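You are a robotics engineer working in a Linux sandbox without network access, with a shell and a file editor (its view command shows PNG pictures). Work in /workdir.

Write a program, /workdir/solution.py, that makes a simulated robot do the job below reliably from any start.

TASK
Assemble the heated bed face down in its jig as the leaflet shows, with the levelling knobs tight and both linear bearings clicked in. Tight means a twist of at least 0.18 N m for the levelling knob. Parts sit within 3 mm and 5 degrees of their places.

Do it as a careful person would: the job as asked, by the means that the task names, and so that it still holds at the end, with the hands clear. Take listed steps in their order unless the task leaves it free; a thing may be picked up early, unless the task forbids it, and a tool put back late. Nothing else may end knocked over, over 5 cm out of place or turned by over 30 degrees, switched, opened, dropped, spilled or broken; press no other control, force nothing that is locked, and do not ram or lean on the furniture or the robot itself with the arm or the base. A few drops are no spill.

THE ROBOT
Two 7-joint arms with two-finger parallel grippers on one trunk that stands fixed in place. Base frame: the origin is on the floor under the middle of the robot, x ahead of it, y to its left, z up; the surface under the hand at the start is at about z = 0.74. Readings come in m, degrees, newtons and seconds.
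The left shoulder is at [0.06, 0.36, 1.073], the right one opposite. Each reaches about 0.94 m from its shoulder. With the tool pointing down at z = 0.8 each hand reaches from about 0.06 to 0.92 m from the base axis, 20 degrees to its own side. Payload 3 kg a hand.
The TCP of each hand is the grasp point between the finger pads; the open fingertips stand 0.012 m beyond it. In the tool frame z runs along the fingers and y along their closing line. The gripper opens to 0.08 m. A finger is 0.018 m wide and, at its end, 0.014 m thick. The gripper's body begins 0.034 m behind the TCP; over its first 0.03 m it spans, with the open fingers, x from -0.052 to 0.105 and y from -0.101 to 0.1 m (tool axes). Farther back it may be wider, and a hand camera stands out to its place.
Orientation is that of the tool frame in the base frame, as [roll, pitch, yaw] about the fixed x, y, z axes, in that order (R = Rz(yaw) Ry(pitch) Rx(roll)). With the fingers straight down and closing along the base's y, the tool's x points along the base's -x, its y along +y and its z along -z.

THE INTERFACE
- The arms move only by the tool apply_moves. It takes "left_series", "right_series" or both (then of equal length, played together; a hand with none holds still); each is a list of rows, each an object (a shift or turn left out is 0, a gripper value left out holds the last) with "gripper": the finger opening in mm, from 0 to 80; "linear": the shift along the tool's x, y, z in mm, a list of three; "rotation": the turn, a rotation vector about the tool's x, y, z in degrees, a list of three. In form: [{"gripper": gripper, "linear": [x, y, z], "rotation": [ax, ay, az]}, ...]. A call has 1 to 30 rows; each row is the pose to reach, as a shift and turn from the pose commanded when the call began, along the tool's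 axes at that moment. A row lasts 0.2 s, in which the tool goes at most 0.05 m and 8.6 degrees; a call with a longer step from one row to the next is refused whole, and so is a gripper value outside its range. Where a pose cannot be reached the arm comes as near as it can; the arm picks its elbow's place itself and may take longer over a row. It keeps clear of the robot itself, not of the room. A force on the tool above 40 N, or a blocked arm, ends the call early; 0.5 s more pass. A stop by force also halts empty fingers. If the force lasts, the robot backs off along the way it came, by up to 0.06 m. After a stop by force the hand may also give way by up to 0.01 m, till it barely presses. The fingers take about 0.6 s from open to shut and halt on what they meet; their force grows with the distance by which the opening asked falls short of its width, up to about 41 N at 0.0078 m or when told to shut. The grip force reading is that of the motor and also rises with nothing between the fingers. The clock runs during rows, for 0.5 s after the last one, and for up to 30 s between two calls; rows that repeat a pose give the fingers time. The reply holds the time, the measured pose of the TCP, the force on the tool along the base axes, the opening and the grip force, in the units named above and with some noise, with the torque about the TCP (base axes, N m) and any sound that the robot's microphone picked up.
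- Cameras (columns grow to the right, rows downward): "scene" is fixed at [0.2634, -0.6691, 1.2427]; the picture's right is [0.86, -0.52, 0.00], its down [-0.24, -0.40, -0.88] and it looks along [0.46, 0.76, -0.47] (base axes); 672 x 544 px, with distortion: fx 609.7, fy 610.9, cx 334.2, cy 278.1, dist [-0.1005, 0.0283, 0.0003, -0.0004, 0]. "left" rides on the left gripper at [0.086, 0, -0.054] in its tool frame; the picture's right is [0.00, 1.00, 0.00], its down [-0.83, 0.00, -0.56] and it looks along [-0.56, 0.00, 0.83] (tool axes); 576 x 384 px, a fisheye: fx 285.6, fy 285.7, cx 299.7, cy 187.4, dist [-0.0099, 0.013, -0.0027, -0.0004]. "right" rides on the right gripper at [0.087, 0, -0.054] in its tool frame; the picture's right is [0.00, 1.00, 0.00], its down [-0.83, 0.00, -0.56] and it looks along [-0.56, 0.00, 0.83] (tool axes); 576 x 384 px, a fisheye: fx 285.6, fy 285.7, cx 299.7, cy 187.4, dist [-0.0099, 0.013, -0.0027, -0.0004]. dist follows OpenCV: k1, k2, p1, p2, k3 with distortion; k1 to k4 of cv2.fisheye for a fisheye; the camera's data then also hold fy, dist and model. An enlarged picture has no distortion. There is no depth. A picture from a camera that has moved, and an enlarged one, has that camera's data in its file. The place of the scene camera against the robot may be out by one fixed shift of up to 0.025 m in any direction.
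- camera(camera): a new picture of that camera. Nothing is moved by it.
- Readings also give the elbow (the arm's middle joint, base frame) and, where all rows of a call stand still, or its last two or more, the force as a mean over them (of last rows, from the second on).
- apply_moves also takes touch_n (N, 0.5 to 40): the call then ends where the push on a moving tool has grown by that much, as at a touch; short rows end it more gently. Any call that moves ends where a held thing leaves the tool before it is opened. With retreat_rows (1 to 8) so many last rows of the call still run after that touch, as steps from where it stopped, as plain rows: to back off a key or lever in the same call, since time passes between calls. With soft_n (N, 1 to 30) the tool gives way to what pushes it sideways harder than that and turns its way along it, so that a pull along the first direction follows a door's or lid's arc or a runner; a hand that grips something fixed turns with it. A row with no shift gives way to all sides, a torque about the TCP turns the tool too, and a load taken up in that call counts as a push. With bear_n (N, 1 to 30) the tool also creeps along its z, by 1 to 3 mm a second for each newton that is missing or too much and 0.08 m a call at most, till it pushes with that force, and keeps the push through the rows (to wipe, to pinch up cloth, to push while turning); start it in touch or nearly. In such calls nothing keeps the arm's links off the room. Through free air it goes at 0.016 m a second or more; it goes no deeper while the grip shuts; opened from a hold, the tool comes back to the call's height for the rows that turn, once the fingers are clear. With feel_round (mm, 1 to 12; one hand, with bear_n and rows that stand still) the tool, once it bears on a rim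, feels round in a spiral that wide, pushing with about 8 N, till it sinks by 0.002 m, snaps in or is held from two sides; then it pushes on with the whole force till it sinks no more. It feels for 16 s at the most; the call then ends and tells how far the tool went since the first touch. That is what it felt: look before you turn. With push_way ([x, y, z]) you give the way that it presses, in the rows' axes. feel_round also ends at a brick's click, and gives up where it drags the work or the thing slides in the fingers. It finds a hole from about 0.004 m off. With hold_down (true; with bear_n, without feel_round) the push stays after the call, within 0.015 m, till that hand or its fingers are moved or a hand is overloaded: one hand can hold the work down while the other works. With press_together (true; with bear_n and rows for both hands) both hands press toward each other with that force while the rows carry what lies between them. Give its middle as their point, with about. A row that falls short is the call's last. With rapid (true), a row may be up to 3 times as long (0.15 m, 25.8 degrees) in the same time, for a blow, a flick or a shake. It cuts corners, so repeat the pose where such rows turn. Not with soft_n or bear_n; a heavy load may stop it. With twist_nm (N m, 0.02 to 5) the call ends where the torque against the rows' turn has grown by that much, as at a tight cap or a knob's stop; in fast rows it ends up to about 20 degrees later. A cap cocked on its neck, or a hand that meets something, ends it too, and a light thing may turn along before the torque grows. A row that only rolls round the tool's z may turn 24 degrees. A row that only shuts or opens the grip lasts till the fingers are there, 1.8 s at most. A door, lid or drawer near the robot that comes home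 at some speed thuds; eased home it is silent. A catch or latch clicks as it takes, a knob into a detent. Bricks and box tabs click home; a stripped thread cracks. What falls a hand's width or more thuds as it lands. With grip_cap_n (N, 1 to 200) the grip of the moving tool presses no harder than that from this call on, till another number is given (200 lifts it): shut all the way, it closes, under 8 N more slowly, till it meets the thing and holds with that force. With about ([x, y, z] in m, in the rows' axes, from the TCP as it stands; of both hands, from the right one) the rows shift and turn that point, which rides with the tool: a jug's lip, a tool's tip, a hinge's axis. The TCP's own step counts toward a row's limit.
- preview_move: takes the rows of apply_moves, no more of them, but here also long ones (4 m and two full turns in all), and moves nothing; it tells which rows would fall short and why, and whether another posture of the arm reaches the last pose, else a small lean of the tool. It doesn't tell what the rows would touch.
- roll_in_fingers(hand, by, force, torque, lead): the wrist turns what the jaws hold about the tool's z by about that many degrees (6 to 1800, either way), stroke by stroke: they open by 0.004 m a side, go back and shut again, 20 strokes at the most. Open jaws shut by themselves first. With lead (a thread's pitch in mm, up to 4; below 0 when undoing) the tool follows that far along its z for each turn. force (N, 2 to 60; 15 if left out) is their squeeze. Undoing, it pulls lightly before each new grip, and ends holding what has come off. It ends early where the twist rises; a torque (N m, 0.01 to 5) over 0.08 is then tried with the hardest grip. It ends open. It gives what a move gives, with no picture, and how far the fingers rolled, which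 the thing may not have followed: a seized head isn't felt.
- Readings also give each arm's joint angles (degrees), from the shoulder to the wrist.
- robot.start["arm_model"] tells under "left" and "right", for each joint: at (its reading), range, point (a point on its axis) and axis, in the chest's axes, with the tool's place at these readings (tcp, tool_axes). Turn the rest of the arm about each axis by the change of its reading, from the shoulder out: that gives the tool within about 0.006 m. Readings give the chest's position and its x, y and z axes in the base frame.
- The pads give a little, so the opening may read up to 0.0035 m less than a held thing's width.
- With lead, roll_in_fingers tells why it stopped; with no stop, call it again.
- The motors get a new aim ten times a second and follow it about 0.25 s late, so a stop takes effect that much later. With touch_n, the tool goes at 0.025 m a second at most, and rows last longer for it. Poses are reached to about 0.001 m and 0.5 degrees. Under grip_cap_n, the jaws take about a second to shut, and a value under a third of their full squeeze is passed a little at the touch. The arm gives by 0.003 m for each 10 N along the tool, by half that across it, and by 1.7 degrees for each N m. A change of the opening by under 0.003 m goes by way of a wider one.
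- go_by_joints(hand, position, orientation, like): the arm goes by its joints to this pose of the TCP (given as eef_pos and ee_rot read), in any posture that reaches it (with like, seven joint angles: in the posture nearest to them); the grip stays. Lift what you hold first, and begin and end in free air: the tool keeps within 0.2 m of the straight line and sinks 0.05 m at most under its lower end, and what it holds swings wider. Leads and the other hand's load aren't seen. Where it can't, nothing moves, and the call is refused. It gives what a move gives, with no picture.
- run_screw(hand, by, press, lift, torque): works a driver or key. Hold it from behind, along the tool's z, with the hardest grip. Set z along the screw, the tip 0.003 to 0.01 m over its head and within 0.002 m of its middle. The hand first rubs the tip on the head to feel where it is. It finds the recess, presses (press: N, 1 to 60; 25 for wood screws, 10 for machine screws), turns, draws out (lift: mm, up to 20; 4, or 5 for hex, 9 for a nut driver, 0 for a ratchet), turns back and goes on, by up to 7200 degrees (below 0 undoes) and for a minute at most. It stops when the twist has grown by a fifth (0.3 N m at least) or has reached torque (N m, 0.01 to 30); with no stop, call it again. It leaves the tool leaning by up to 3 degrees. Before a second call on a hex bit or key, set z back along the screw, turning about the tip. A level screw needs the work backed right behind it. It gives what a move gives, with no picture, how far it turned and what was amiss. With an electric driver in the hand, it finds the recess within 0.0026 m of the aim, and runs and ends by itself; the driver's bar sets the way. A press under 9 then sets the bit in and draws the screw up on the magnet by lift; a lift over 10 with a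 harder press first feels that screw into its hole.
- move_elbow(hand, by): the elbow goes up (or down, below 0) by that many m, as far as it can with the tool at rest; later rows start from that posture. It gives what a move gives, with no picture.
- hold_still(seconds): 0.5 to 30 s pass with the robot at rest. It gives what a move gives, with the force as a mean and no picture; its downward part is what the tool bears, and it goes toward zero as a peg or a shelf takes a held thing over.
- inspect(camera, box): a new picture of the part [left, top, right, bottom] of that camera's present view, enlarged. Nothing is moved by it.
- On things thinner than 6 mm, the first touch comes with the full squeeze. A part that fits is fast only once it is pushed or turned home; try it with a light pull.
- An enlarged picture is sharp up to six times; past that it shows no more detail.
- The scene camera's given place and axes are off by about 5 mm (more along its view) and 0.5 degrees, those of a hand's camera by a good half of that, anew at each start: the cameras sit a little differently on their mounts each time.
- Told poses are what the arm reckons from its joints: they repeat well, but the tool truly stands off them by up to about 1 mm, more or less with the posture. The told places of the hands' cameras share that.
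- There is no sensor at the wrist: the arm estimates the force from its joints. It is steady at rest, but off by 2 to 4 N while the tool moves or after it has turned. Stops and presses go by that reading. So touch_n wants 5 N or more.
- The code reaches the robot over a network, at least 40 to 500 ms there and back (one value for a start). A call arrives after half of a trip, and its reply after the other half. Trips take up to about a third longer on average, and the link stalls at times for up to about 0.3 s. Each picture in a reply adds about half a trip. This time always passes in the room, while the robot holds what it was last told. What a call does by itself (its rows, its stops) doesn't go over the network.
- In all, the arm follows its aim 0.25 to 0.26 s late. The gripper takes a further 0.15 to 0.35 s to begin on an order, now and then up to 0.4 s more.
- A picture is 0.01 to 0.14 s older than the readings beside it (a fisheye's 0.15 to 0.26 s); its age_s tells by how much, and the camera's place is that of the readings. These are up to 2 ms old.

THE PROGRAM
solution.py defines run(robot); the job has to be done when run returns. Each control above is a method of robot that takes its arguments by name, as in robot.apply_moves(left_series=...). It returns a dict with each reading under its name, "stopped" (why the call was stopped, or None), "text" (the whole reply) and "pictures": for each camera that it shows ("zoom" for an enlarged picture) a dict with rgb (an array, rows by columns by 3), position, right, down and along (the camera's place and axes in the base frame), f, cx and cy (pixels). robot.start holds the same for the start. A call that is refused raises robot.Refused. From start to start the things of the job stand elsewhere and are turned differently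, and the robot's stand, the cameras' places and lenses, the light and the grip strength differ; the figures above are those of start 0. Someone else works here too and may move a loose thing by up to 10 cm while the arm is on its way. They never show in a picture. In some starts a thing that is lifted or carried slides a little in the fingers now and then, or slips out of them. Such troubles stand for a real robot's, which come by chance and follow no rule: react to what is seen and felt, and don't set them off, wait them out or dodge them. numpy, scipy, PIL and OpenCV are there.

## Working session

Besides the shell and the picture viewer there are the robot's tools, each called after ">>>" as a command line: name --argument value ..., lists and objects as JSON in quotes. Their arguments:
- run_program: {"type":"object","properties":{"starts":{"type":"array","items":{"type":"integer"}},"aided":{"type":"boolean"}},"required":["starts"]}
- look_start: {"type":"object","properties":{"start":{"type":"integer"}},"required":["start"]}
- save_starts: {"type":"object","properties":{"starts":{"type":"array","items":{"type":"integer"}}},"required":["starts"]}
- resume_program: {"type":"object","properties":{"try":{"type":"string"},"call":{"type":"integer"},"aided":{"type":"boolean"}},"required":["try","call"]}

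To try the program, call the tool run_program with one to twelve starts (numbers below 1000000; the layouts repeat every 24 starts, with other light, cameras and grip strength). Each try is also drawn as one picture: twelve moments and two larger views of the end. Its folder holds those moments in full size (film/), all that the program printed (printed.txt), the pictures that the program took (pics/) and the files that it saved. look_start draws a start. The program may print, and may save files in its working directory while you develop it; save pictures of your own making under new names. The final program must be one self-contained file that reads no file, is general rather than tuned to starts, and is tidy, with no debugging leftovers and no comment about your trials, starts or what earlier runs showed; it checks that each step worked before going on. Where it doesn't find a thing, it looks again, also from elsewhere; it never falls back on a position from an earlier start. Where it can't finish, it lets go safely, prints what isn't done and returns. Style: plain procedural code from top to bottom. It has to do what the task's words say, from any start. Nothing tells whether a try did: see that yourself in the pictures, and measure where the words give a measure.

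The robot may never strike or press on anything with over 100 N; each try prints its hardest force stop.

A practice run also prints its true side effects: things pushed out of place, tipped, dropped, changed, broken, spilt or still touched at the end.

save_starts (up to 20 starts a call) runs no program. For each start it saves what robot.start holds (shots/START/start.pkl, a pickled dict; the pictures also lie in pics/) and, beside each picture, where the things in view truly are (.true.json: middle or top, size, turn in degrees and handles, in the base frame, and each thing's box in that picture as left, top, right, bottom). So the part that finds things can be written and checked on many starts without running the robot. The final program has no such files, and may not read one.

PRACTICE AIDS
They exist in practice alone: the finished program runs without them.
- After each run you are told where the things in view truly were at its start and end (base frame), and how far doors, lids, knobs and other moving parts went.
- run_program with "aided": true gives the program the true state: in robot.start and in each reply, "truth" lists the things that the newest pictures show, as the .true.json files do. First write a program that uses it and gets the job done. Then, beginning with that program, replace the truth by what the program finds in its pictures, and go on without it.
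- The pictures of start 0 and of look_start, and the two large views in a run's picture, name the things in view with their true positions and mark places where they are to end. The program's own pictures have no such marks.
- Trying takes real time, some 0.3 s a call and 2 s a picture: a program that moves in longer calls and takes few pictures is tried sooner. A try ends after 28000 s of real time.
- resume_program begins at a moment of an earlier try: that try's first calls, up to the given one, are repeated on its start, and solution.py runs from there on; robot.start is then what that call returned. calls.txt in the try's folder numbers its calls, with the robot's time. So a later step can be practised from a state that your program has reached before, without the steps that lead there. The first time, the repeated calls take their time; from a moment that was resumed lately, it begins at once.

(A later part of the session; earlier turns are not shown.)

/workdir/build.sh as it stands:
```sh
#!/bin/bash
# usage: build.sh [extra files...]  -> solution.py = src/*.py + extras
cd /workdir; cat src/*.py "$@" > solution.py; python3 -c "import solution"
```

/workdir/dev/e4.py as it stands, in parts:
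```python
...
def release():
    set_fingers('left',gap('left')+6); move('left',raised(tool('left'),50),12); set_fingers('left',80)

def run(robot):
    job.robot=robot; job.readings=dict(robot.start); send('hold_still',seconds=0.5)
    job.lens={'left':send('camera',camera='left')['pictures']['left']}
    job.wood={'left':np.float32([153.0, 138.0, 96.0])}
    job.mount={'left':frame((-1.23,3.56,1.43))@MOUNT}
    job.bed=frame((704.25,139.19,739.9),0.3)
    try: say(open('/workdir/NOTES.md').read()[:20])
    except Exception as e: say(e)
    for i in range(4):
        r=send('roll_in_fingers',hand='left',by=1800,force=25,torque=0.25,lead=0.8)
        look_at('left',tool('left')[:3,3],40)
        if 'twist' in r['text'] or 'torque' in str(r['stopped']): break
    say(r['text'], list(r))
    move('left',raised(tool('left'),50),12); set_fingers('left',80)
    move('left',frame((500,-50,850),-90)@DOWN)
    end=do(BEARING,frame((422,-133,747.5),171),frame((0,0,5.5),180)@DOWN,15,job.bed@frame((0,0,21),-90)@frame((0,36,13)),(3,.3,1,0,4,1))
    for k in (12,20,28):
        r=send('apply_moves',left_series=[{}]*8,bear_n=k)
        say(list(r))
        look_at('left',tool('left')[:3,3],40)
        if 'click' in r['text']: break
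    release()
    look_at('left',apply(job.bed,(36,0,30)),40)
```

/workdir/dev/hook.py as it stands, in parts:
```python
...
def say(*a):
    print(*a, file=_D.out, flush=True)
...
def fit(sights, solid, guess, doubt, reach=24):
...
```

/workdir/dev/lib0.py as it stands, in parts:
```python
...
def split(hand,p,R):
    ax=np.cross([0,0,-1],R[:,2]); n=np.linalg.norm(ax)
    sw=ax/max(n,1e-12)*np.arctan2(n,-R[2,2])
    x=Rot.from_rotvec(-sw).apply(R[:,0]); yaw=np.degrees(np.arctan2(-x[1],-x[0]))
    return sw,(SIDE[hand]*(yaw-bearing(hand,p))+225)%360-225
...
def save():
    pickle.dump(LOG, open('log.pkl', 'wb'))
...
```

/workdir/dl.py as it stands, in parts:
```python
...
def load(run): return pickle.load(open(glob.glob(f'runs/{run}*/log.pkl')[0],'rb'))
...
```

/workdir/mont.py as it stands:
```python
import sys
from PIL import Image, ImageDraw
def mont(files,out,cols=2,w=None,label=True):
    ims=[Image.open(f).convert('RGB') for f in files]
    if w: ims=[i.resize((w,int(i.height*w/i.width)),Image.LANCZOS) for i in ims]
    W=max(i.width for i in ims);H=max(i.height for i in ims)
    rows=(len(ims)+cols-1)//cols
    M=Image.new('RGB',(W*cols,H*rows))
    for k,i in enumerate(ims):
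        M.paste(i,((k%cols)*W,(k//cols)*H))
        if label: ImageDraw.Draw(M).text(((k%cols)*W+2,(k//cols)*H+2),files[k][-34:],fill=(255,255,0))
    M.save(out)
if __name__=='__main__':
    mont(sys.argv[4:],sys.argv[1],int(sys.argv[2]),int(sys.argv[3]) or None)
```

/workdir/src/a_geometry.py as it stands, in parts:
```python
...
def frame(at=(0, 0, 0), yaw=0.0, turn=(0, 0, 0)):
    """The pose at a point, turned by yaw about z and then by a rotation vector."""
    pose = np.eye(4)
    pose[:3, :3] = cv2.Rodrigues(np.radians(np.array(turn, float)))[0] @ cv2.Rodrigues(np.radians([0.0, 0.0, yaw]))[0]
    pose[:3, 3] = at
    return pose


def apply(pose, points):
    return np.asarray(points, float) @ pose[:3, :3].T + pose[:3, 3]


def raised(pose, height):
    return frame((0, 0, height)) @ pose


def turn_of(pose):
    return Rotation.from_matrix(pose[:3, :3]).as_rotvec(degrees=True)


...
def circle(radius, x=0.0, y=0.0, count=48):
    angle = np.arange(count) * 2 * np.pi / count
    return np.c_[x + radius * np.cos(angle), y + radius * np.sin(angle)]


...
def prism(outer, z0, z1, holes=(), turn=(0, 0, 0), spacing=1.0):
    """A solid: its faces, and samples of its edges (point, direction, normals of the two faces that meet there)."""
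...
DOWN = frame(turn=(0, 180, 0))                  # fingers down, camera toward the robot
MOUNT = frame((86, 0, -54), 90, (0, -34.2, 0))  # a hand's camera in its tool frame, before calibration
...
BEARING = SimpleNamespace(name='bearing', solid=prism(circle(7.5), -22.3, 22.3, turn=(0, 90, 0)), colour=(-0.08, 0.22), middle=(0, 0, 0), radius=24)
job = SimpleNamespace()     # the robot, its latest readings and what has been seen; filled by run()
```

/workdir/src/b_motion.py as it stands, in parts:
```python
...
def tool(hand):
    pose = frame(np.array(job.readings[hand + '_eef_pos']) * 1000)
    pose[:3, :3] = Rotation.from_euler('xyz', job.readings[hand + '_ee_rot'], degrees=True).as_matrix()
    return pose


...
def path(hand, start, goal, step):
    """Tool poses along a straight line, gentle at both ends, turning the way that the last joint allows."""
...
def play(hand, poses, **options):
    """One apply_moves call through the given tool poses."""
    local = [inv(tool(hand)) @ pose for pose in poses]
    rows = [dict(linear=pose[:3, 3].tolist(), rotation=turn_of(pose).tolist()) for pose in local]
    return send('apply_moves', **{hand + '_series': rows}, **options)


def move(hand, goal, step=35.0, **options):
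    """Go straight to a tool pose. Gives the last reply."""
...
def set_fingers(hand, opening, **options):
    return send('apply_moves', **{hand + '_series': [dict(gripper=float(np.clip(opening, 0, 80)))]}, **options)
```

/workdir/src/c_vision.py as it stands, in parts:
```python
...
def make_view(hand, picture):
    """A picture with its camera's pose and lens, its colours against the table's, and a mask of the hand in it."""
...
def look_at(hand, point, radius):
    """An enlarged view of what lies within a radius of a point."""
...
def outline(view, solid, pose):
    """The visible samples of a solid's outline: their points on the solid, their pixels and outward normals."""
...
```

View /workdir/tmp/m.png

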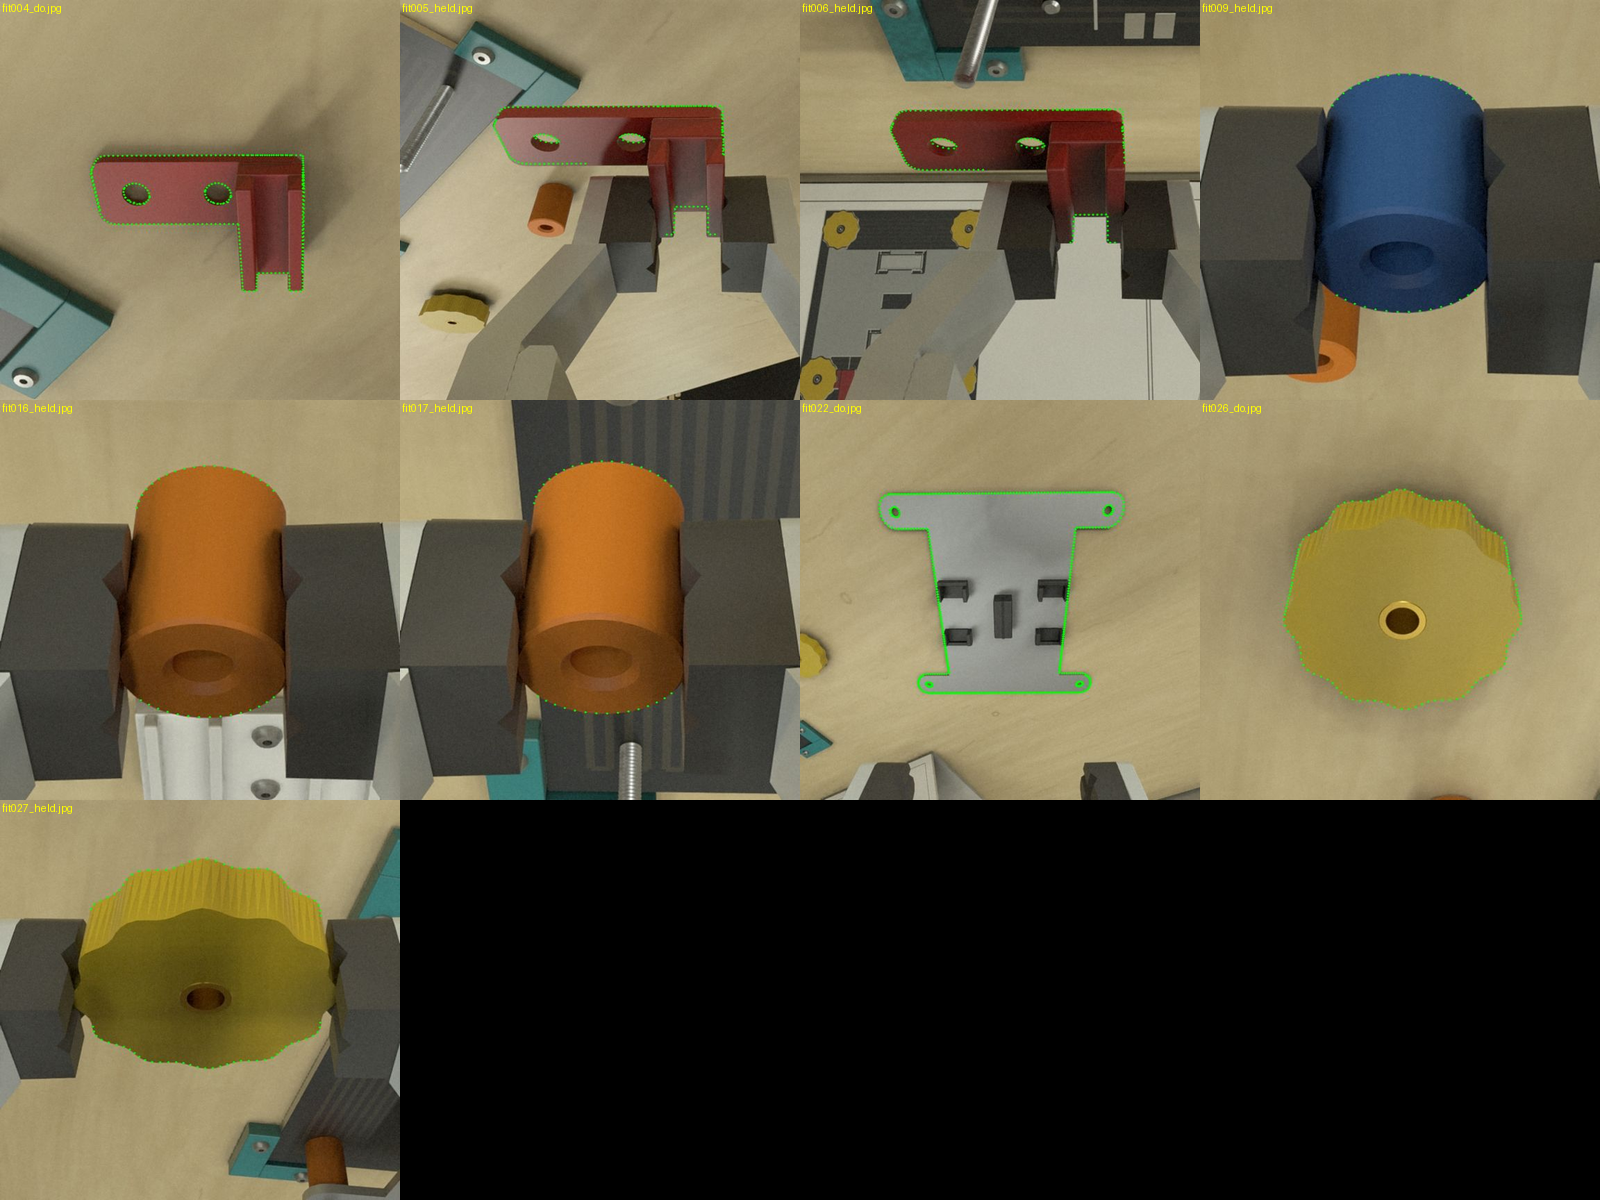

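```bash
cd /workdir && cut -c1-620 runs/007_start0/trace.txt | grep -v '^right_\|^chest' ; cd runs/007_start0; python3 ../../mont.py /workdir/tmp/m.png 4 400 pics/*zoom.png fit*
```

```text
# NOTES (keep up to 
#3 346.4 l <module><_run_code {'by': 1800, 'force': 25, 'torque': 0.25, 'lead': 0.8} p=[633.4 210.3 781.9] F=[-2.6, 1.8, 0.0] Tz=0.04 g=59.7/0.1 q3,7=42.3,-194.6 !! fingers rolled: 1050.0 | strokes: 7
#5 412.9 l <module><_run_code {'by': 1800, 'force': 25, 'torque': 0.25, 'lead': 0.8} p=[634.7 209.3 779.7] F=[-0.3, 1.3, -0.1] Tz=-0.02 g=58.7/0.1 q3,7=43.5,-195.5 !! fingers rolled: 900.0 | strokes: 6
#7 451.2 l <module><_run_code {'by': 1800, 'force': 25, 'torque': 0.25, 'lead': 0.8} p=[634.5 210.4 779.9] F=[-0.9, 1.8, 1.9] Tz=-0.04 g=59.1/0.3 q3,7=17.7,-58.1 !! fingers rolled: 235.0 | strokes: 4 | stopped: the twist at the wrist rose to the torque asked for
clock: 451.2
left_eef_pos: [0.6345, 0.2104, 0.7799]
left_ee_rot: [-179.2, 0.4, 94.6]
left_force: [-0.9, 1.8, 1.9]
left_mean force: [-1.05, 1.95, 2.44]
left_ft_torque: [-0.35, 0.06, -0.04]
left_finger_gap: 0.0591
left_finger_force: 0.3
left_joint angles: [-3.9, 37.0, 17.7, 115.2, -19.5, 31.2, -58.1]
left_elbow: [0.3139, 0.352, 1.278]
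fingers rolled: 235.0
strokes: 4
stopped: the twist at the wrist rose to the torque asked for ['stopped', 'text', 'clock', 'left_eef_pos', 'left_ee_rot', 'left_force', 'left_mean force', 'left_ft_torque', 'left_finger_gap', 'left_finger_force', 'left_joint angles', 'left_elbow', 'right_eef_pos', 'right_ee_rot', 'right_force', 'right_mean force', 'right_ft_torque', 'right_finger_gap', 'right_finger_force', 'right_joint angles', 'right_elbow', 'chest position', 'chest axes', 'fingers rolled', 'strokes', 'pictures']
#9 453.8 l move  p=[634.6 210.4 829.6] F=[-0.6, 3.2, -0.5] Tz=-0.04 g=59.1/0.0 q3,7=20.4,-60.0 
#10 454.9 l set_fingers<<module>  p=[634.7 210.4 829.7] F=[-0.4, 3.4, 0.3] Tz=-0.05 g=79.9/0.1 q3,7=20.4,-60.0 
#11 457.9 l move  p=[500.  -49.9 850. ] F=[-1.4, 4.1, 1.8] Tz=-0.1 g=79.9/0.0 q3,7=25.4,-33.6 
#12 459.2 l set_fingers<do  p=[500.  -49.9 850. ] F=[-1.6, 4.3, 1.4] Tz=-0.09 g=60.1/0.1 q3,7=25.4,-33.6 
#13 462.8 l move<do  p=[ 421.8 -132.8  812.8] F=[0.1, 5.1, 4.3] Tz=-0.03 g=60.1/0.0 q3,7=9.7,51.1 
  fit1 pic5 do at=[ 423.06 -135.08  747.51] d=[-1.37  1.88  0.01  0.    0.    0.95] q=0.46
#15 464.6 l set_fingers<do  p=[ 421.7 -132.8  812.8] F=[-0.1, 5.0, 4.0] Tz=-0.01 g=25.1/0.0 q3,7=9.8,51.1 
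#16 466.2 l move<do  p=[ 422.7 -134.7  767.7] F=[-2.1, 4.3, 5.8] Tz=0.01 g=25.1/0.2 q3,7=8.1,52.9 
#17 467.9 l move<do {'touch_n': 10} p=[ 423.6 -135.3  753.3] F=[-0.8, -1.7, -0.5] Tz=-0.08 g=25.1/0.3 q3,7=8.3,52.7 
   err [-0.56 -0.15 -0.29  0.1   0.3  -0.25]
#18 469.2 l set_fingers<do  p=[ 423.6 -135.3  753.5] F=[-0.4, -1.5, -1.0] Tz=-0.15 g=13.9/40.8 q3,7=8.3,52.7 
#19 471.0 l move<do  p=[ 423.3 -134.8  808.2] F=[2.3, -0.3, -1.5] Tz=-0.1 g=13.9/41.4 q3,7=9.7,51.8 
  fit2 pic6 held at=[ 423.33 -134.5   802.1 ] d=[-0.02 -0.31 -0.6   0.   -2.97 -1.05] q=0.63
#21 475.6 l move<do  p=[740.8 138.3 810.2] F=[-0.2, 0.8, 0.9] Tz=-0.12 g=13.9/41.4 q3,7=-14.4,104.4 
  fit3 pic7 held at=[740.35 141.7  804.45] d=[-3.08 -0.15  0.35  0.   -4.28 -0.03] q=0.69
#23 477.5 l move<do  p=[740.6 135.9 793.2] F=[1.5, 0.3, 4.5] Tz=-0.01 g=13.9/40.9 q3,7=-16.4,107.6 
#24 479.6 l move<do {'touch_n': 10} p=[741.9 135.9 782.9] F=[0.8, 3.6, 6.9] Tz=0.06 g=13.5/40.9 q3,7=-16.0,107.4 
   end [-0.76 -1.18 -3.46  0.29  0.55 -0.02]
#26 482.4 l <module><_run_code {'bear_n': 12} p=[742.2 136.  779.8] F=[-1.1, 1.4, 11.3] Tz=0.02 g=13.5/41.5 q3,7=-16.1,107.9 
['stopped', 'text', 'clock', 'left_eef_pos', 'left_ee_rot', 'left_force', 'left_mean force', 'left_ft_torque', 'left_finger_gap', 'left_finger_force', 'left_joint angles', 'left_elbow', 'right_eef_pos', 'right_ee_rot', 'right_force', 'right_mean force', 'right_ft_torque', 'right_finger_gap', 'right_finger_force', 'right_joint angles', 'right_elbow', "left joints allow a turn about the tool's z of", 'chest position', 'chest axes', 'pictures']
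#28 485.1 l <module><_run_code {'bear_n': 20} p=[742.7 135.9 779.3] F=[-5.3, 2.7, 19.2] Tz=-0.1 g=13.5/40.5 q3,7=-16.2,107.9 
['stopped', 'text', 'clock', 'left_eef_pos', 'left_ee_rot', 'left_force', 'left_mean force', 'left_ft_torque', 'left_finger_gap', 'left_finger_force', 'left_joint angles', 'left_elbow', 'right_eef_pos', 'right_ee_rot', 'right_force', 'right_mean force', 'right_ft_torque', 'right_finger_gap', 'right_finger_force', 'right_joint angles', 'right_elbow', "left joints allow a turn about the tool's z of", 'chest position', 'chest axes', 'pictures']
#30 487.9 l <module><_run_code {'bear_n': 28} p=[743.2 136.1 778.5] F=[-7.4, 2.9, 26.8] Tz=-0.15 g=13.5/41.3 q3,7=-16.2,107.9 
['stopped', 'text', 'clock', 'left_eef_pos', 'left_ee_rot', 'left_force', 'left_mean force', 'left_ft_torque', 'left_finger_gap', 'left_finger_force', 'left_joint angles', 'left_elbow', 'right_eef_pos', 'right_ee_rot', 'right_force', 'right_mean force', 'right_ft_torque', 'right_finger_gap', 'right_finger_force', 'right_joint angles', 'right_elbow', "left joints allow a turn about the tool's z of", 'chest position', 'chest axes', 'pictures']
#32 490.4 l set_fingers<release  p=[742.8 135.8 779.1] F=[0.0, -0.8, -2.9] Tz=-0.09 g=19.5/0.1 q3,7=-16.3,108.0 
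#33 492.6 l move<release  p=[741.5 137.4 810.8] F=[-1.8, -0.3, -4.3] Tz=-0.03 g=19.5/0.1 q3,7=-17.0,107.7 
#34 494.2 l set_fingers<release  p=[741.5 137.2 811. ] F=[-1.9, -0.3, -3.8] Tz=-0.01 g=79.9/0.1 q3,7=-17.0,107.7 
```

View /workdir/tmp/m.png

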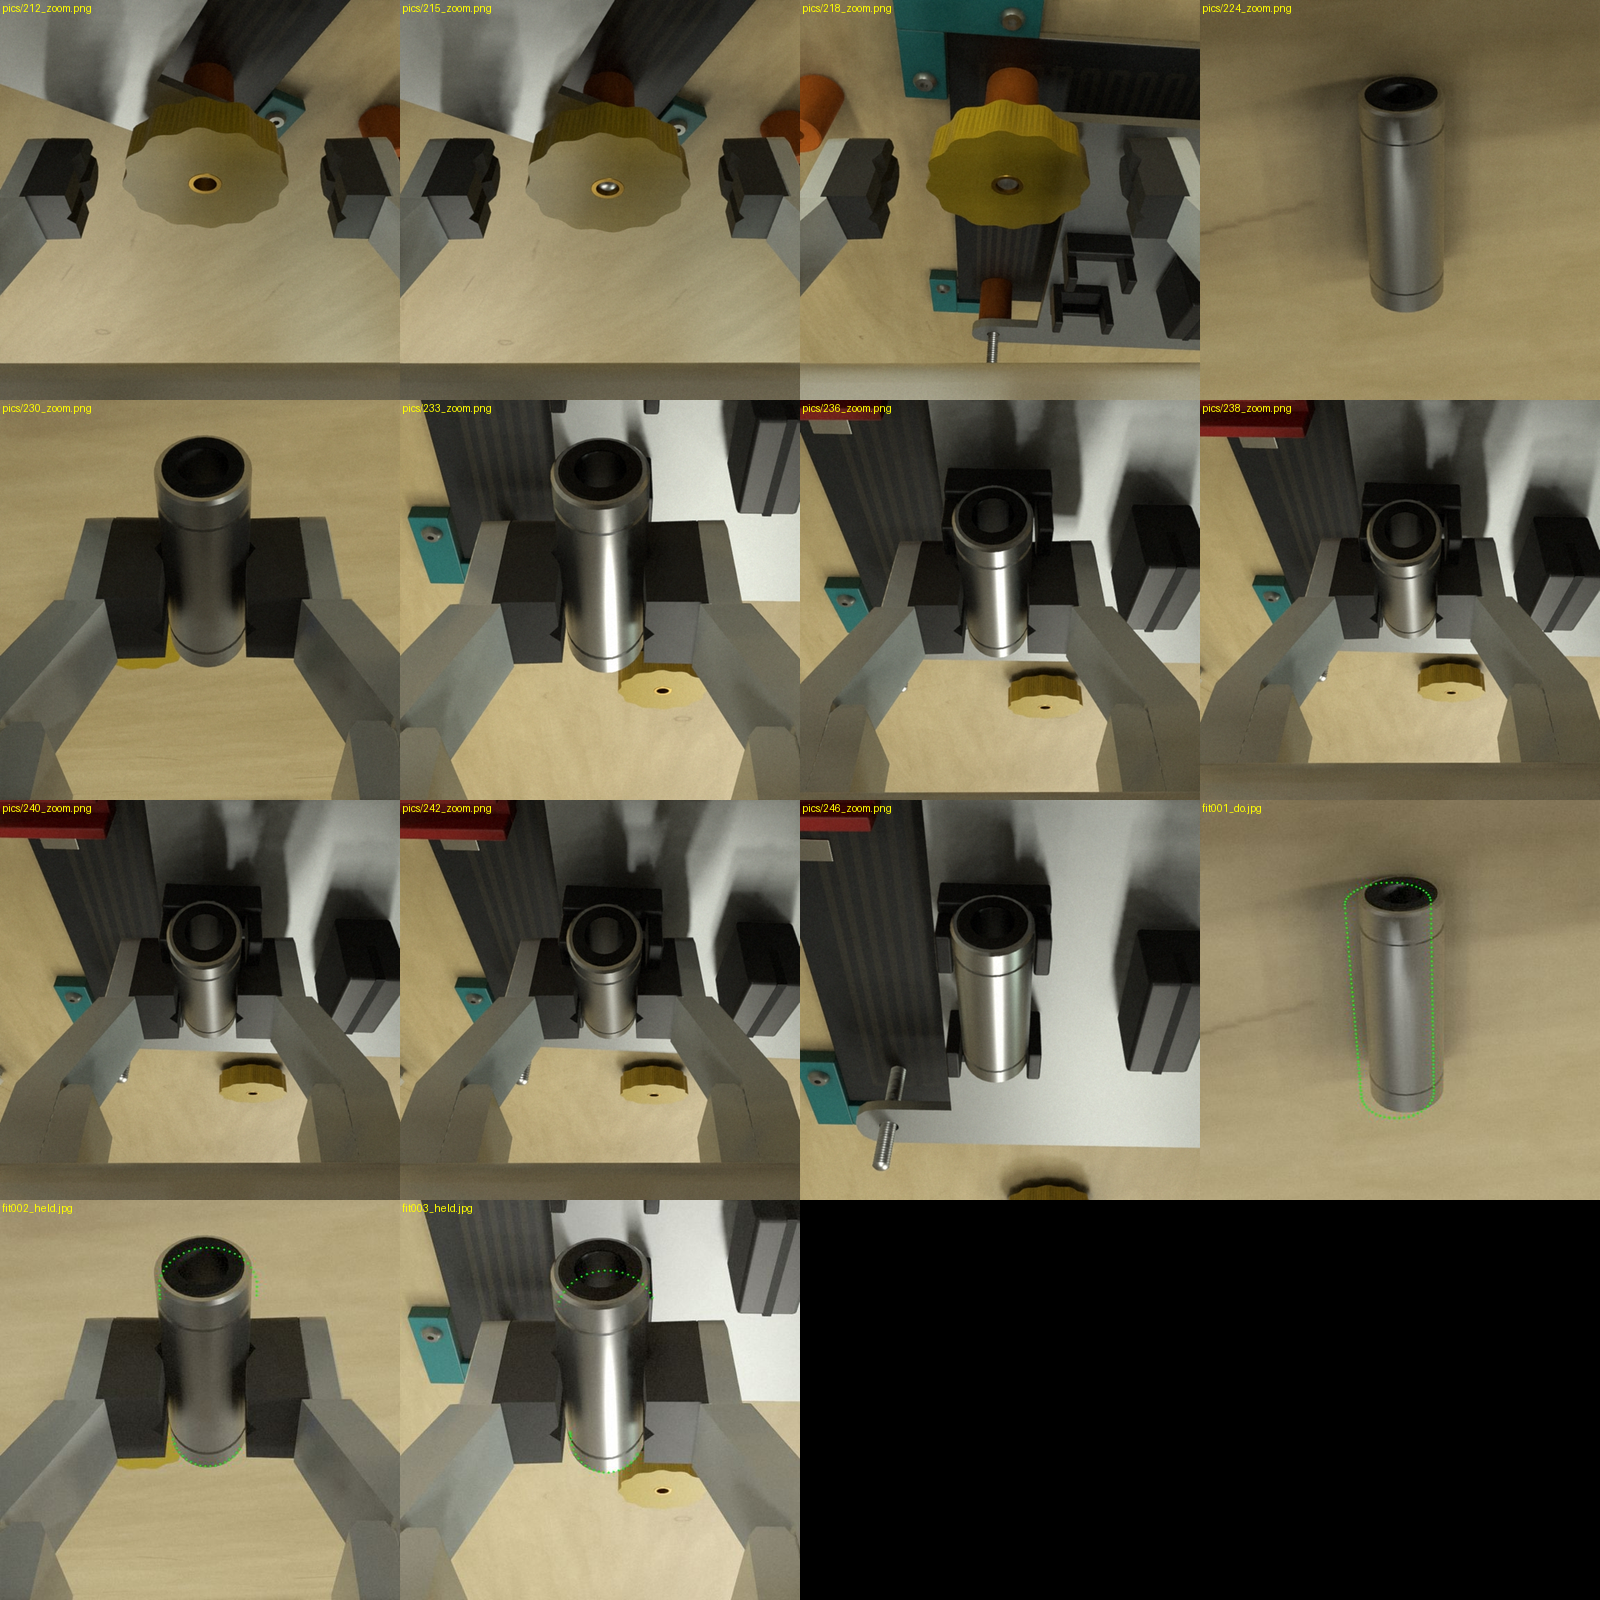

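```bash
cd /workdir
cat > off.py <<'E'
"""offline helpers: rebuild views of a run"""
import pickle, glob, json, re, sys, numpy as np, cv2
from PIL import Image
sys.path.insert(0,'/workdir')
src=''.join(open(f).read() for f in sorted(glob.glob('/workdir/src/*.py')))
open('/workdir/tmp/plain.py','w').write(src)
exec(compile(src,'/workdir/tmp/plain.py','exec'))
np.set_printoptions(precision=2, suppress=True, linewidth=220)
def six(T): return np.r_[T[:3, 3], turn_of(T)].round(2)
class Run:
    def __init__(s,name):
        s.dir=glob.glob(f'/workdir/runs/{name}*')[0] if not glob.glob(f'/workdir/runs/{name}') else f'/workdir/runs/{name}'
        d=pickle.load(open(s.dir+'/calls.pkl','rb')); s.start=d['start']; s.log=d['log']; s.d=d
        s.files=[f for f in sorted(glob.glob(s.dir+'/pics/*.png'),key=lambda f:int(f.split('/')[-1].split('_')[0])) if '/000_' not in f]
        rd=dict(s.start); s.pics=[]
        for name,kw,r,k,keys in s.log:
            rd={**rd,**r}
            if keys: s.pics.append((kw['camera'],rd))
        for k in ('wood','mount'):
            if k in d: setattr(job,k,d[k])
    def picture(s,k):
        f=s.files[k-1]; p=json.load(open(f[:-4]+'.json')); p['rgb']=np.array(Image.open(f).convert('RGB')); return p
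    def view(s,k):
        h,job.readings=s.pics[k-1]; s.hand=h
        return make_view(h,s.picture(k))
def draw(v,items,gamma=.75):
    im=(255*(np.asarray(v.lens['rgb'])/255)**gamma).astype(np.uint8)
    for solid,T in items:
        for p in outline(v,solid,T)[1]: cv2.circle(im,tuple(np.int32(p*16).tolist()),14,(0,255,0),-1,cv2.LINE_AA,4)
    return im
def grey(a,lo=0,hi=1): return np.repeat(np.uint8(np.clip((np.float32(a)-lo)/(hi-lo),0,1)*255)[...,None],3,2)
def sheet(ims,cols,w=400,out='/workdir/tmp/m.png'):
    ims=[cv2.resize(i,(w,int(w*i.shape[0]/i.shape[1])),interpolation=cv2.INTER_AREA) for i in ims]
    h=max(i.shape[0] for i in ims); ims=[np.pad(i,((0,h-i.shape[0]),(0,0),(0,0))) for i in ims]
    ims+= [ims[0]*0]*(-len(ims)%cols)
    Image.fromarray(np.vstack([np.hstack(ims[i:i+cols]) for i in range(0,len(ims),cols)])).save(out)
E
cat runs/007_start0/pics/224_zoom.json | head -c 600; cat > tmp/b1.py <<'E'
import sys; sys.path.insert(0,'/workdir')
from off import *
R6=Run('006'); R=Run('007')
job.wood={'left':np.float32(np.median(R6.start['pictures']['left']['rgb'][20:200,100:480].reshape(-1,3),0))}
job.mount={'left':frame((-1.23,3.56,1.43))@MOUNT}
ims=[]
for k in (5,6,7,12):
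    v=R.view(k); P=tool('left')
    G={5:frame((422,-133,747.5),171),12:frame((742,134,776),-90)}.get(k,P@frame((0,0,3.3))@frame(turn=(180,0,0)))
    for r in (6.1,6.3,6.5):
        S=prism(circle(r),22.4,22.5,turn=(0,90,0))
        T,q=fit([(v,-np.log(v.light+.1))],S,G,(3,3,3,0,8,8),reach=24)
        print(k,r,six(inv(G)@T),q, apply(inv(G)@T,(22.5,0,0)))
        if r==6.3: ims.append(draw(v,[(S,T),(BEARING.solid,T)]))
sheet(ims,4)
E
python3 tmp/b1.py
python3 - <<'E'
s=open('/workdir/dev/e4.py').read()
s=s[:s.index("    try: say(open")]
s+='''
    set_fingers('left',0)
    P=tool('left'); 
    for i in range(1,25):
        play('left',[P@frame(yaw=-20+8*i if i>1 else -4)]*4 if i>2 else [P@frame(yaw=-6*i)]*4)
    look_at('left',tool('left')[:3,3],40)
    release()
'''
open('/workdir/dev/e5.py','w').write(s)
E
./build.sh dev/e5.py dev/hook.py; sed -n '1p;178,183p' runs/007_start0/calls.txt
```

```text
{"position": [0.3374, -0.1193, 0.8671], "right": [0.16, 0.9871, 0.0058], "down": [0.8171, -0.1356, 0.5604], "along": [0.5539, -0.0848, -0.8282], "f": 1103.4, "cx": 322.6, "cy": 255.5, "age_s": 0.181}5 6.1 [ 1.92 -0.43  3.3  -0.    0.    0.61] 1.0 [24.42 -0.19  3.3 ]
5 6.3 [ 0.16 -0.33  0.03  0.    0.18  0.61] 1.0 [22.66 -0.09 -0.04]
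5 6.5 [-1.57 -0.24 -3.19  0.    0.36  0.62] 1.0 [20.92  0.01 -3.33]
6 6.1 [ 1.23 -0.28 -1.01 -0.   -1.06 -2.37] 0.4375 [23.7  -1.22 -0.59]
6 6.3 [ 4.67 -1.46  0.73  0.   -8.3   1.96] 0.525 [26.92 -0.7   3.98]
6 6.5 [ 3.03 -1.66 -0.48  0.   -7.74  2.66] 0.525 [25.3  -0.62  2.55]
7 6.1 [ 1.23 -0.43 -0.71 -0.    3.29 -3.04] 0.4 [23.66 -1.62 -2.  ]
7 6.3 [ 0.81 -1.06 -0.57  0.    4.62 -0.96] 0.46 [23.24 -1.43 -2.38]
7 6.5 [ 0.33 -0.79 -0.82 -0.    4.81 -1.25] 0.42 [22.75 -1.28 -2.71]
12 6.1 [ 1.47 -0.05  2.45 -0.   -5.09  1.03] 1.0 [23.88  0.36  4.44]
12 6.3 [-0.5   0.02  0.3   0.   -4.92  1.04] 1.0 [21.91  0.43  2.23]
12 6.5 [-2.45  0.09 -1.83  0.   -4.73  1.06] 1.0 [19.97  0.5   0.03]
1 0.2 s inspect
178 412.9 s roll_in_fingers
179 413.1 s inspect
180 451.2 s roll_in_fingers
181 451.4 s inspect
182 453.8 s apply_moves
183 454.9 s apply_moves
```

>>> resume_program --try "runs/007_start0" --call 180

```text
start 0: the program ran to its end; ended at 498 s after 31 calls; force stops 0; side effects: none; picture: runs/008_start0/film.png
truly, at the start (base frame, m): cable guide middle [0.605, -0.006, 0.747], turned 43.0 degrees; short silicone spacer middle [0.688, -0.022, 0.747], turned -110.0 degrees; silicone spacer middle [0.569, 0.107, 0.749], turned -81.0 degrees; silicone spacer middle [0.759, 0.001, 0.749], turned 66.0 degrees; silicone spacer middle [0.666, -0.142, 0.749], turned 145.0 degrees; bed carriage middle [0.773, 0.482, 0.749], turned 150.0 degrees; linear bearing middle [0.827, -0.078, 0.747], turned -152.0 degrees; linear bearing middle [0.422, -0.133, 0.747], turned 171.0 degrees; levelling knob middle [0.717, 0.314, 0.747], turned -54.0 degrees; levelling knob middle [0.821, -0.263, 0.747], turned -138.0 degrees; levelling knob middle [0.534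, -0.181, 0.747], turned -20.0 degrees; levelling knob middle [0.548, 0.261, 0.747], turned -138.0 degrees; heated bed middle [0.705, 0.14, 0.758], turned -90.0 degrees; pinned planet carrier middle [0.63, -0.345, 0.755], turned -70.0 degrees; bare stepper motor middle [0.62, -0.455, 0.771], turned -86.0 degrees
truly, at the end (base frame, m): cable guide middle [0.78, 0.084, 0.75], turned -89.0 degrees; short silicone spacer middle [0.774, 0.07, 0.753], turned -108.0 degrees; silicone spacer middle [0.571, 0.199, 0.749], turned -97.0 degrees; silicone spacer middle [0.635, 0.21, 0.752], turned 76.0 degrees; silicone spacer middle [0.635, 0.07, 0.752], turned 153.0 degrees; bed carriage middle [0.704, 0.139, 0.77], turned 90.0 degrees; linear bearing middle [0.827, -0.078, 0.747], turned -152.0 degrees; linear bearing middle [0.422, -0.133, 0.747], turned 171.0 degrees; levelling knob middle [0.717, 0.314, 0.747], turned -54.0 degrees; levelling knob middle [0.821, -0.263, 0.747], turned -138.0 degrees; levelling knob middle [0.534, -0.181, 0.747], turned -20.0 degrees; levelling knob middle [0.634, 0.21, 0.77], turned 91.0 degrees; heated bed middle [0.704, 0.14, 0.758], turned -90.0 degrees; bare stepper motor middle [0.62, -0.455, 0.771], turned -86.0 degrees; leaflet middle [0.969, 0.12, 0.873], turned -90.0 degrees; pinned planet carrier middle [0.63, -0.345, 0.755], turned -70.0 degrees
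```

View /workdir/tmp/m.png

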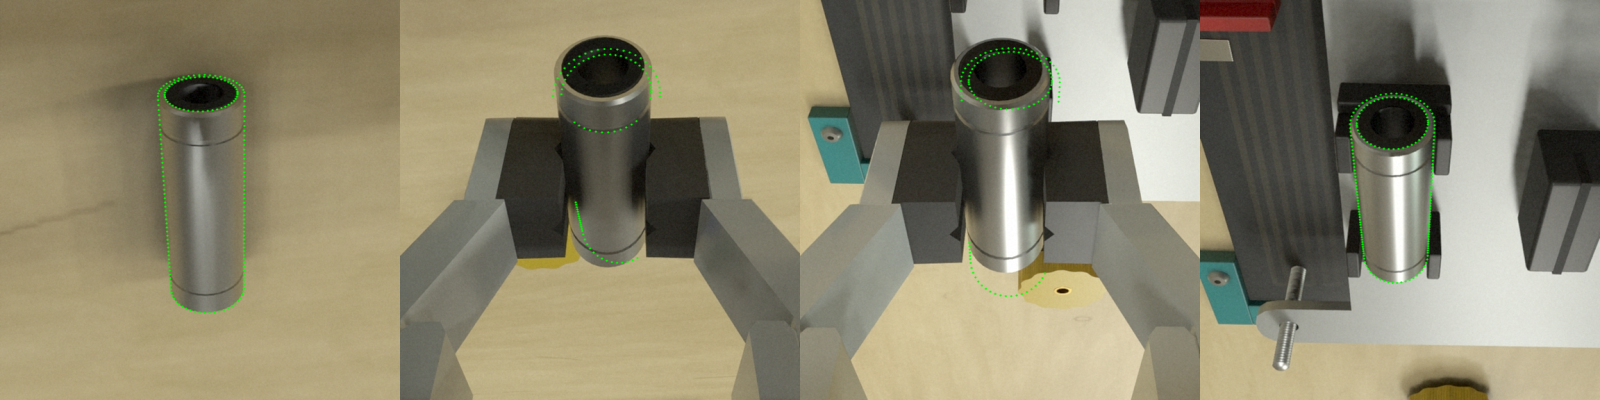

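```bash
cd /workdir && cut -c1-220 runs/008_start0/trace.txt | sed 's/ l <module><_run_code//'; sed -i 's/reach=24/reach=60/; s/for r in (6.1,6.3,6.5)/for r in (6.3,)/' tmp/b1.py; python3 tmp/b1.py
```

```text
#3 454.6 l set_fingers<<module>  p=[634.4 210.2 780. ] F=[-1.1, 1.8, 3.8] Tz=-0.02 g=38.9/41.3 q3,7=17.7,-58.1 
#4 456.2 l <module>  p=[634.4 210.3 780. ] F=[-0.6, 2.2, 1.8] Tz=0.01 g=38.9/40.4 q3,7=16.7,-53.1 
#5 457.7 l <module>  p=[634.4 210.2 780. ] F=[0.2, 3.7, 1.0] Tz=-0.04 g=38.9/40.9 q3,7=15.3,-47.7 
#6 459.3 l <module>  p=[634.9 210.7 780. ] F=[-0.6, 3.7, -1.1] Tz=0.09 g=38.9/41.0 q3,7=18.2,-60.8 
#7 460.8 l <module>  p=[634.6 210.3 780. ] F=[1.4, 3.6, -0.7] Tz=0.21 g=38.9/41.0 q3,7=20.0,-68.4 
#8 462.4 l <module>  p=[634.4 210.1 780. ] F=[-0.6, 5.5, 3.1] Tz=0.26 g=38.9/40.8 q3,7=21.5,-75.2 
#9 464.1 l <module>  p=[634.6 210.2 780. ] F=[1.6, 1.0, -0.8] Tz=0.34 g=38.9/41.4 q3,7=23.0,-82.2 
#10 465.6 l <module>  p=[634.6 210.1 780. ] F=[2.0, 1.9, 0.5] Tz=0.47 g=38.9/41.4 q3,7=24.0,-88.4 
#11 467.2 l <module>  p=[634.3 209.6 780. ] F=[5.1, 1.2, 1.6] Tz=0.3 g=38.9/40.9 q3,7=25.8,-96.0 
#12 468.8 l <module>  p=[634.4 209.9 780. ] F=[0.8, 2.9, 1.6] Tz=0.15 g=38.6/39.2 q3,7=27.2,-103.0 
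#13 470.3 l <module>  p=[634.4 210.6 779.9] F=[1.5, 1.1, -1.3] Tz=0.34 g=38.3/39.0 q3,7=28.5,-109.2 
#14 471.9 l <module>  p=[634.6 210.5 780. ] F=[1.2, 4.2, 0.3] Tz=0.37 g=38.6/39.3 q3,7=30.2,-117.2 
#15 473.4 l <module>  p=[634.5 210.5 779.9] F=[1.8, 3.6, 1.0] Tz=0.5 g=38.6/39.1 q3,7=31.4,-123.8 
#16 474.9 l <module>  p=[633.  210.3 780.1] F=[-2.0, 6.2, 1.1] Tz=0.57 g=38.6/39.8 q3,7=32.7,-131.0 
#17 476.5 l <module>  p=[634.2 210.4 779.6] F=[-3.8, 5.5, -1.4] Tz=0.35 g=38.6/39.5 q3,7=34.2,-138.1 
#18 478.1 l <module>  p=[635.  210.9 779.9] F=[-3.2, 5.9, 1.9] Tz=0.44 g=38.6/39.4 q3,7=35.4,-145.0 
#19 479.6 l <module>  p=[634.1 210.7 779.9] F=[0.0, 7.0, -1.2] Tz=0.52 g=38.9/41.1 q3,7=36.6,-152.2 
#20 481.2 l <module>  p=[634.3 209.8 780. ] F=[1.2, 4.9, -1.5] Tz=0.34 g=38.9/41.2 q3,7=38.1,-159.8 
#21 482.8 l <module>  p=[634.8 209.5 780. ] F=[-0.1, 5.7, 0.6] Tz=0.21 g=38.3/39.3 q3,7=39.1,-166.4 
#22 484.4 l <module>  p=[635.1 210.9 780. ] F=[0.4, 5.2, -0.2] Tz=0.45 g=38.6/39.5 q3,7=40.3,-173.7 
#23 485.9 l <module>  p=[634.3 210.  780.3] F=[-0.7, 6.5, 1.3] Tz=0.13 g=38.6/39.7 q3,7=41.7,-181.6 
#24 487.5 l <module>  p=[634.6 209.8 780.3] F=[-0.2, 5.9, -0.3] Tz=0.48 g=38.6/38.8 q3,7=42.9,-188.5 
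#25 489.0 l <module>  p=[634.4 209.4 780.4] F=[0.9, 2.7, 0.3] Tz=0.39 g=38.9/41.1 q3,7=43.8,-195.3 
#26 490.6 l <module>  p=[634.2 209.9 780.3] F=[0.6, 0.8, 1.0] Tz=0.33 g=38.9/41.2 q3,7=44.9,-203.3 
#27 492.1 l <module>  p=[634.3 210.6 780.1] F=[0.8, 1.6, 2.3] Tz=0.33 g=38.6/39.3 q3,7=50.6,-208.3 
#29 494.2 l set_fingers<release  p=[634.3 210.6 778.9] F=[-0.8, 2.3, 1.7] Tz=0.01 g=44.6/0.0 q3,7=50.5,-208.9 
#30 496.4 l move<release  p=[633.9 210.7 828.5] F=[-0.1, 1.3, -1.2] Tz=-0.09 g=44.6/0.0 q3,7=59.8,-208.8 
#31 497.7 l set_fingers<release  p=[633.9 210.6 829.5] F=[-0.6, 2.0, -1.0] Tz=-0.04 g=79.9/0.1 q3,7=59.9,-208.8 
5 6.3 [ 0.16 -0.33  0.03  0.    0.18  0.61] 1.0 [22.66 -0.09 -0.04]
6 6.3 [ 2.3   0.08 -2.75  0.    0.63 -0.05] 1.0 [24.8   0.06 -3.  ]
7 6.3 [ 2.55  0.01 -2.56 -0.    0.56  0.16] 1.0 [25.04  0.07 -2.78]
12 6.3 [-0.5   0.02  0.3   0.   -4.92  1.04] 1.0 [21.91  0.43  2.23]
```

```bash
cd /workdir
python3 - <<'E'
s=open('/workdir/dev/e4.py').read()
s=s[:s.index("    try: say(open")]
s+='''
    G=frame((2.4,0,6))@frame(turn=(180,0,0))
    end=frame((704.9,139.8,761),90)@frame((0,-36,13))@inv(G)
    move('left',raised(end,35)); move('left',raised(end,14),10); say(six(inv(end)@tool('left')))
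    look_at('left',tool('left')[:3,3],50)
    for z in (10,8,6,4,2,0,-2,-4,-6,-8,-10):
        move('left',raised(end,z),2,touch_n=30); say(z,six(inv(end)@tool('left')))
        if job.readings['left_force'][2]>30: break
    look_at('left',tool('left')[:3,3],40)
    release()
    move('left',frame((741,140,850),0)@DOWN)
    look_at('left',apply(job.bed,(36,0,30)),40)
    move('left',frame((640,140,810),0)@DOWN)
    look_at('left',apply(job.bed,(-36,0,30)),36)
    move('left',frame((669,110,805),90)@DOWN)
    look_at('left',apply(job.bed,(-36,20,30)),20)
'''
open('/workdir/dev/e5.py','w').write(s)
E
./build.sh dev/e5.py dev/hook.py
```

```text
(no output)
```

>>> resume_program --try "runs/007_start0" --call 192

```text
start 0: the program ran to its end; ended at 512 s after 25 calls; force stops 0; side effects: none; picture: runs/009_start0/film.png
truly, at the start (base frame, m): cable guide middle [0.605, -0.006, 0.747], turned 43.0 degrees; short silicone spacer middle [0.688, -0.022, 0.747], turned -110.0 degrees; silicone spacer middle [0.569, 0.107, 0.749], turned -81.0 degrees; silicone spacer middle [0.759, 0.001, 0.749], turned 66.0 degrees; silicone spacer middle [0.666, -0.142, 0.749], turned 145.0 degrees; bed carriage middle [0.773, 0.482, 0.749], turned 150.0 degrees; linear bearing middle [0.827, -0.078, 0.747], turned -152.0 degrees; linear bearing middle [0.422, -0.133, 0.747], turned 171.0 degrees; levelling knob middle [0.717, 0.314, 0.747], turned -54.0 degrees; levelling knob middle [0.821, -0.263, 0.747], turned -138.0 degrees; levelling knob middle [0.534, -0.181, 0.747], turned -20.0 degrees; levelling knob middle [0.548, 0.261, 0.747], turned -138.0 degrees; heated bed middle [0.705, 0.14, 0.758], turned -90.0 degrees; pinned planet carrier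 middle [0.63, -0.345, 0.755], turned -70.0 degrees; bare stepper motor middle [0.62, -0.455, 0.771], turned -86.0 degrees
truly, at the end (base frame, m): cable guide middle [0.78, 0.084, 0.75], turned -89.0 degrees; short silicone spacer middle [0.774, 0.071, 0.753], turned -108.0 degrees; silicone spacer middle [0.571, 0.199, 0.749], turned -97.0 degrees; silicone spacer middle [0.634, 0.211, 0.752], turned 76.0 degrees; silicone spacer middle [0.635, 0.07, 0.752], turned 153.0 degrees; bed carriage middle [0.704, 0.139, 0.77], turned 90.0 degrees; linear bearing middle [0.827, -0.078, 0.747], turned -152.0 degrees; linear bearing middle [0.741, 0.14, 0.774], turned 90.0 degrees; levelling knob middle [0.717, 0.314, 0.747], turned -54.0 degrees; levelling knob middle [0.821, -0.263, 0.747], turned -138.0 degrees; levelling knob middle [0.534, -0.181, 0.747], turned -20.0 degrees; levelling knob middle [0.634, 0.21, 0.77], turned 158.0 degrees; heated bed middle [0.704, 0.14, 0.758], turned -90.0 degrees; leaflet middle [0.969, 0.12, 0.873], turned -90.0 degrees; bare stepper motor middle [0.62, -0.455, 0.771], turned -86.0 degrees; pinned planet carrier middle [0.63, -0.345, 0.755], turned -70.0 degrees
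```

```bash
cd /workdir && cut -c1-320 runs/009_start0/trace.txt; cd runs/009_start0;  python3 ../../mont.py /workdir/tmp/m.png 3 520 pics/*zoom.png
```

```text
#3 476.2 l move  p=[740.4 137.7 814.7] F=[0.8, -2.9, -6.3] Tz=0.01 g=13.9/41.1 q3,7=20.3,-60.3 
#4 478.0 l move  p=[741.2 137.  794.7] F=[0.8, -1.5, -4.1] Tz=0.01 g=13.9/40.4 q3,7=19.8,-61.0 
[ -0.4   0.3 -14.7   0.4   0.3   0.5]
#6 480.2 l move {'touch_n': 30} p=[741.4 137.1 789.7] F=[1.1, -0.3, 0.4] Tz=0.07 g=13.9/41.0 q3,7=19.6,-60.4 
10 [-0.3  0.5 -9.7 -0.1  0.1 -0.1]
#7 481.5 l move {'touch_n': 30} p=[740.6 138.  787.8] F=[0.6, -1.6, -1.9] Tz=-0.01 g=13.9/41.0 q3,7=19.8,-60.8 
8 [ 0.6 -0.3 -7.8  0.2 -0.4 -0.1]
#8 482.9 l move {'touch_n': 30} p=[740.9 136.9 785.9] F=[-0.5, 1.8, 0.0] Tz=-0.09 g=13.9/40.9 q3,7=19.4,-60.3 
6 [-0.5  0.  -5.9 -0.1  0.1 -0.1]
#9 484.2 l move {'touch_n': 30} p=[741.  137.7 784.6] F=[0.0, -1.3, 0.7] Tz=-0.06 g=13.9/41.0 q3,7=19.4,-60.4 
4 [ 0.3  0.1 -4.6 -0.1  0.1 -0.1]
#10 485.8 l move {'touch_n': 30} p=[740.8 136.9 782.2] F=[1.7, -0.5, -0.9] Tz=0.01 g=13.9/40.9 q3,7=19.4,-60.7 
2 [-0.5 -0.1 -2.2 -0.1  0.1  0.4]
#11 487.4 l move {'touch_n': 30} p=[741.5 137.5 780.7] F=[2.9, 0.5, 0.3] Tz=-0.04 g=13.9/40.9 q3,7=19.5,-60.7 !! heard: snap
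0 [ 0.1  0.6 -0.7  0.1 -0.3  0. ]
#12 488.9 l move {'touch_n': 30} p=[741.5 137.4 780.7] F=[1.0, -1.1, 5.5] Tz=-0.01 g=13.9/40.9 q3,7=19.3,-60.5 
-2 [ 0.   0.6 -0.7 -0.2 -0.   0.1]
#13 490.7 l move {'touch_n': 30} p=[741.5 137.4 780.6] F=[0.0, -0.1, 12.7] Tz=-0.04 g=13.9/41.0 q3,7=19.2,-60.5 
-4 [ 0.   0.6 -0.6 -0.2 -0.   0.1]
#14 492.7 l move {'touch_n': 30} p=[741.6 137.3 780.2] F=[-5.8, 3.8, 23.6] Tz=-0.08 g=13.5/41.1 q3,7=19.3,-60.4 
-6 [-0.1  0.7 -0.2 -0.1 -0.2 -0.2]
#15 494.8 l move {'touch_n': 30} p=[741.5 137.3 777.3] F=[-9.4, 6.0, 35.7] Tz=0.0 g=13.5/41.1 q3,7=19.1,-60.3 
-8 [-0.1  0.6  2.7 -0.2  0.1 -0.1]
#17 497.4 l set_fingers<release  p=[741.8 137.2 777. ] F=[-0.1, 1.3, 0.3] Tz=0.12 g=19.5/0.1 q3,7=19.1,-60.3 
#18 499.6 l move<release  p=[738.5 137.2 807.5] F=[-1.5, -0.5, -1.2] Tz=-0.08 g=19.5/0.0 q3,7=19.9,-60.6 !! heard: pop
#19 501.1 l set_fingers<release  p=[738.5 137.2 807.4] F=[-1.4, -0.8, -1.1] Tz=-0.08 g=79.9/0.1 q3,7=19.8,-60.6 
#20 504.9 l move  p=[740.9 140.6 850.1] F=[0.0, 1.5, 2.5] Tz=-0.05 g=79.9/0.0 q3,7=4.4,19.7 
#22 507.2 l move  p=[640.5 139.5 810. ] F=[2.0, 1.7, 4.1] Tz=0.03 g=79.9/0.2 q3,7=4.2,23.9 
#24 511.5 l move  p=[668.8 110.6 805.3] F=[-0.5, 3.8, 6.8] Tz=-0.03 g=79.9/0.0 q3,7=-12.5,103.8 
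```

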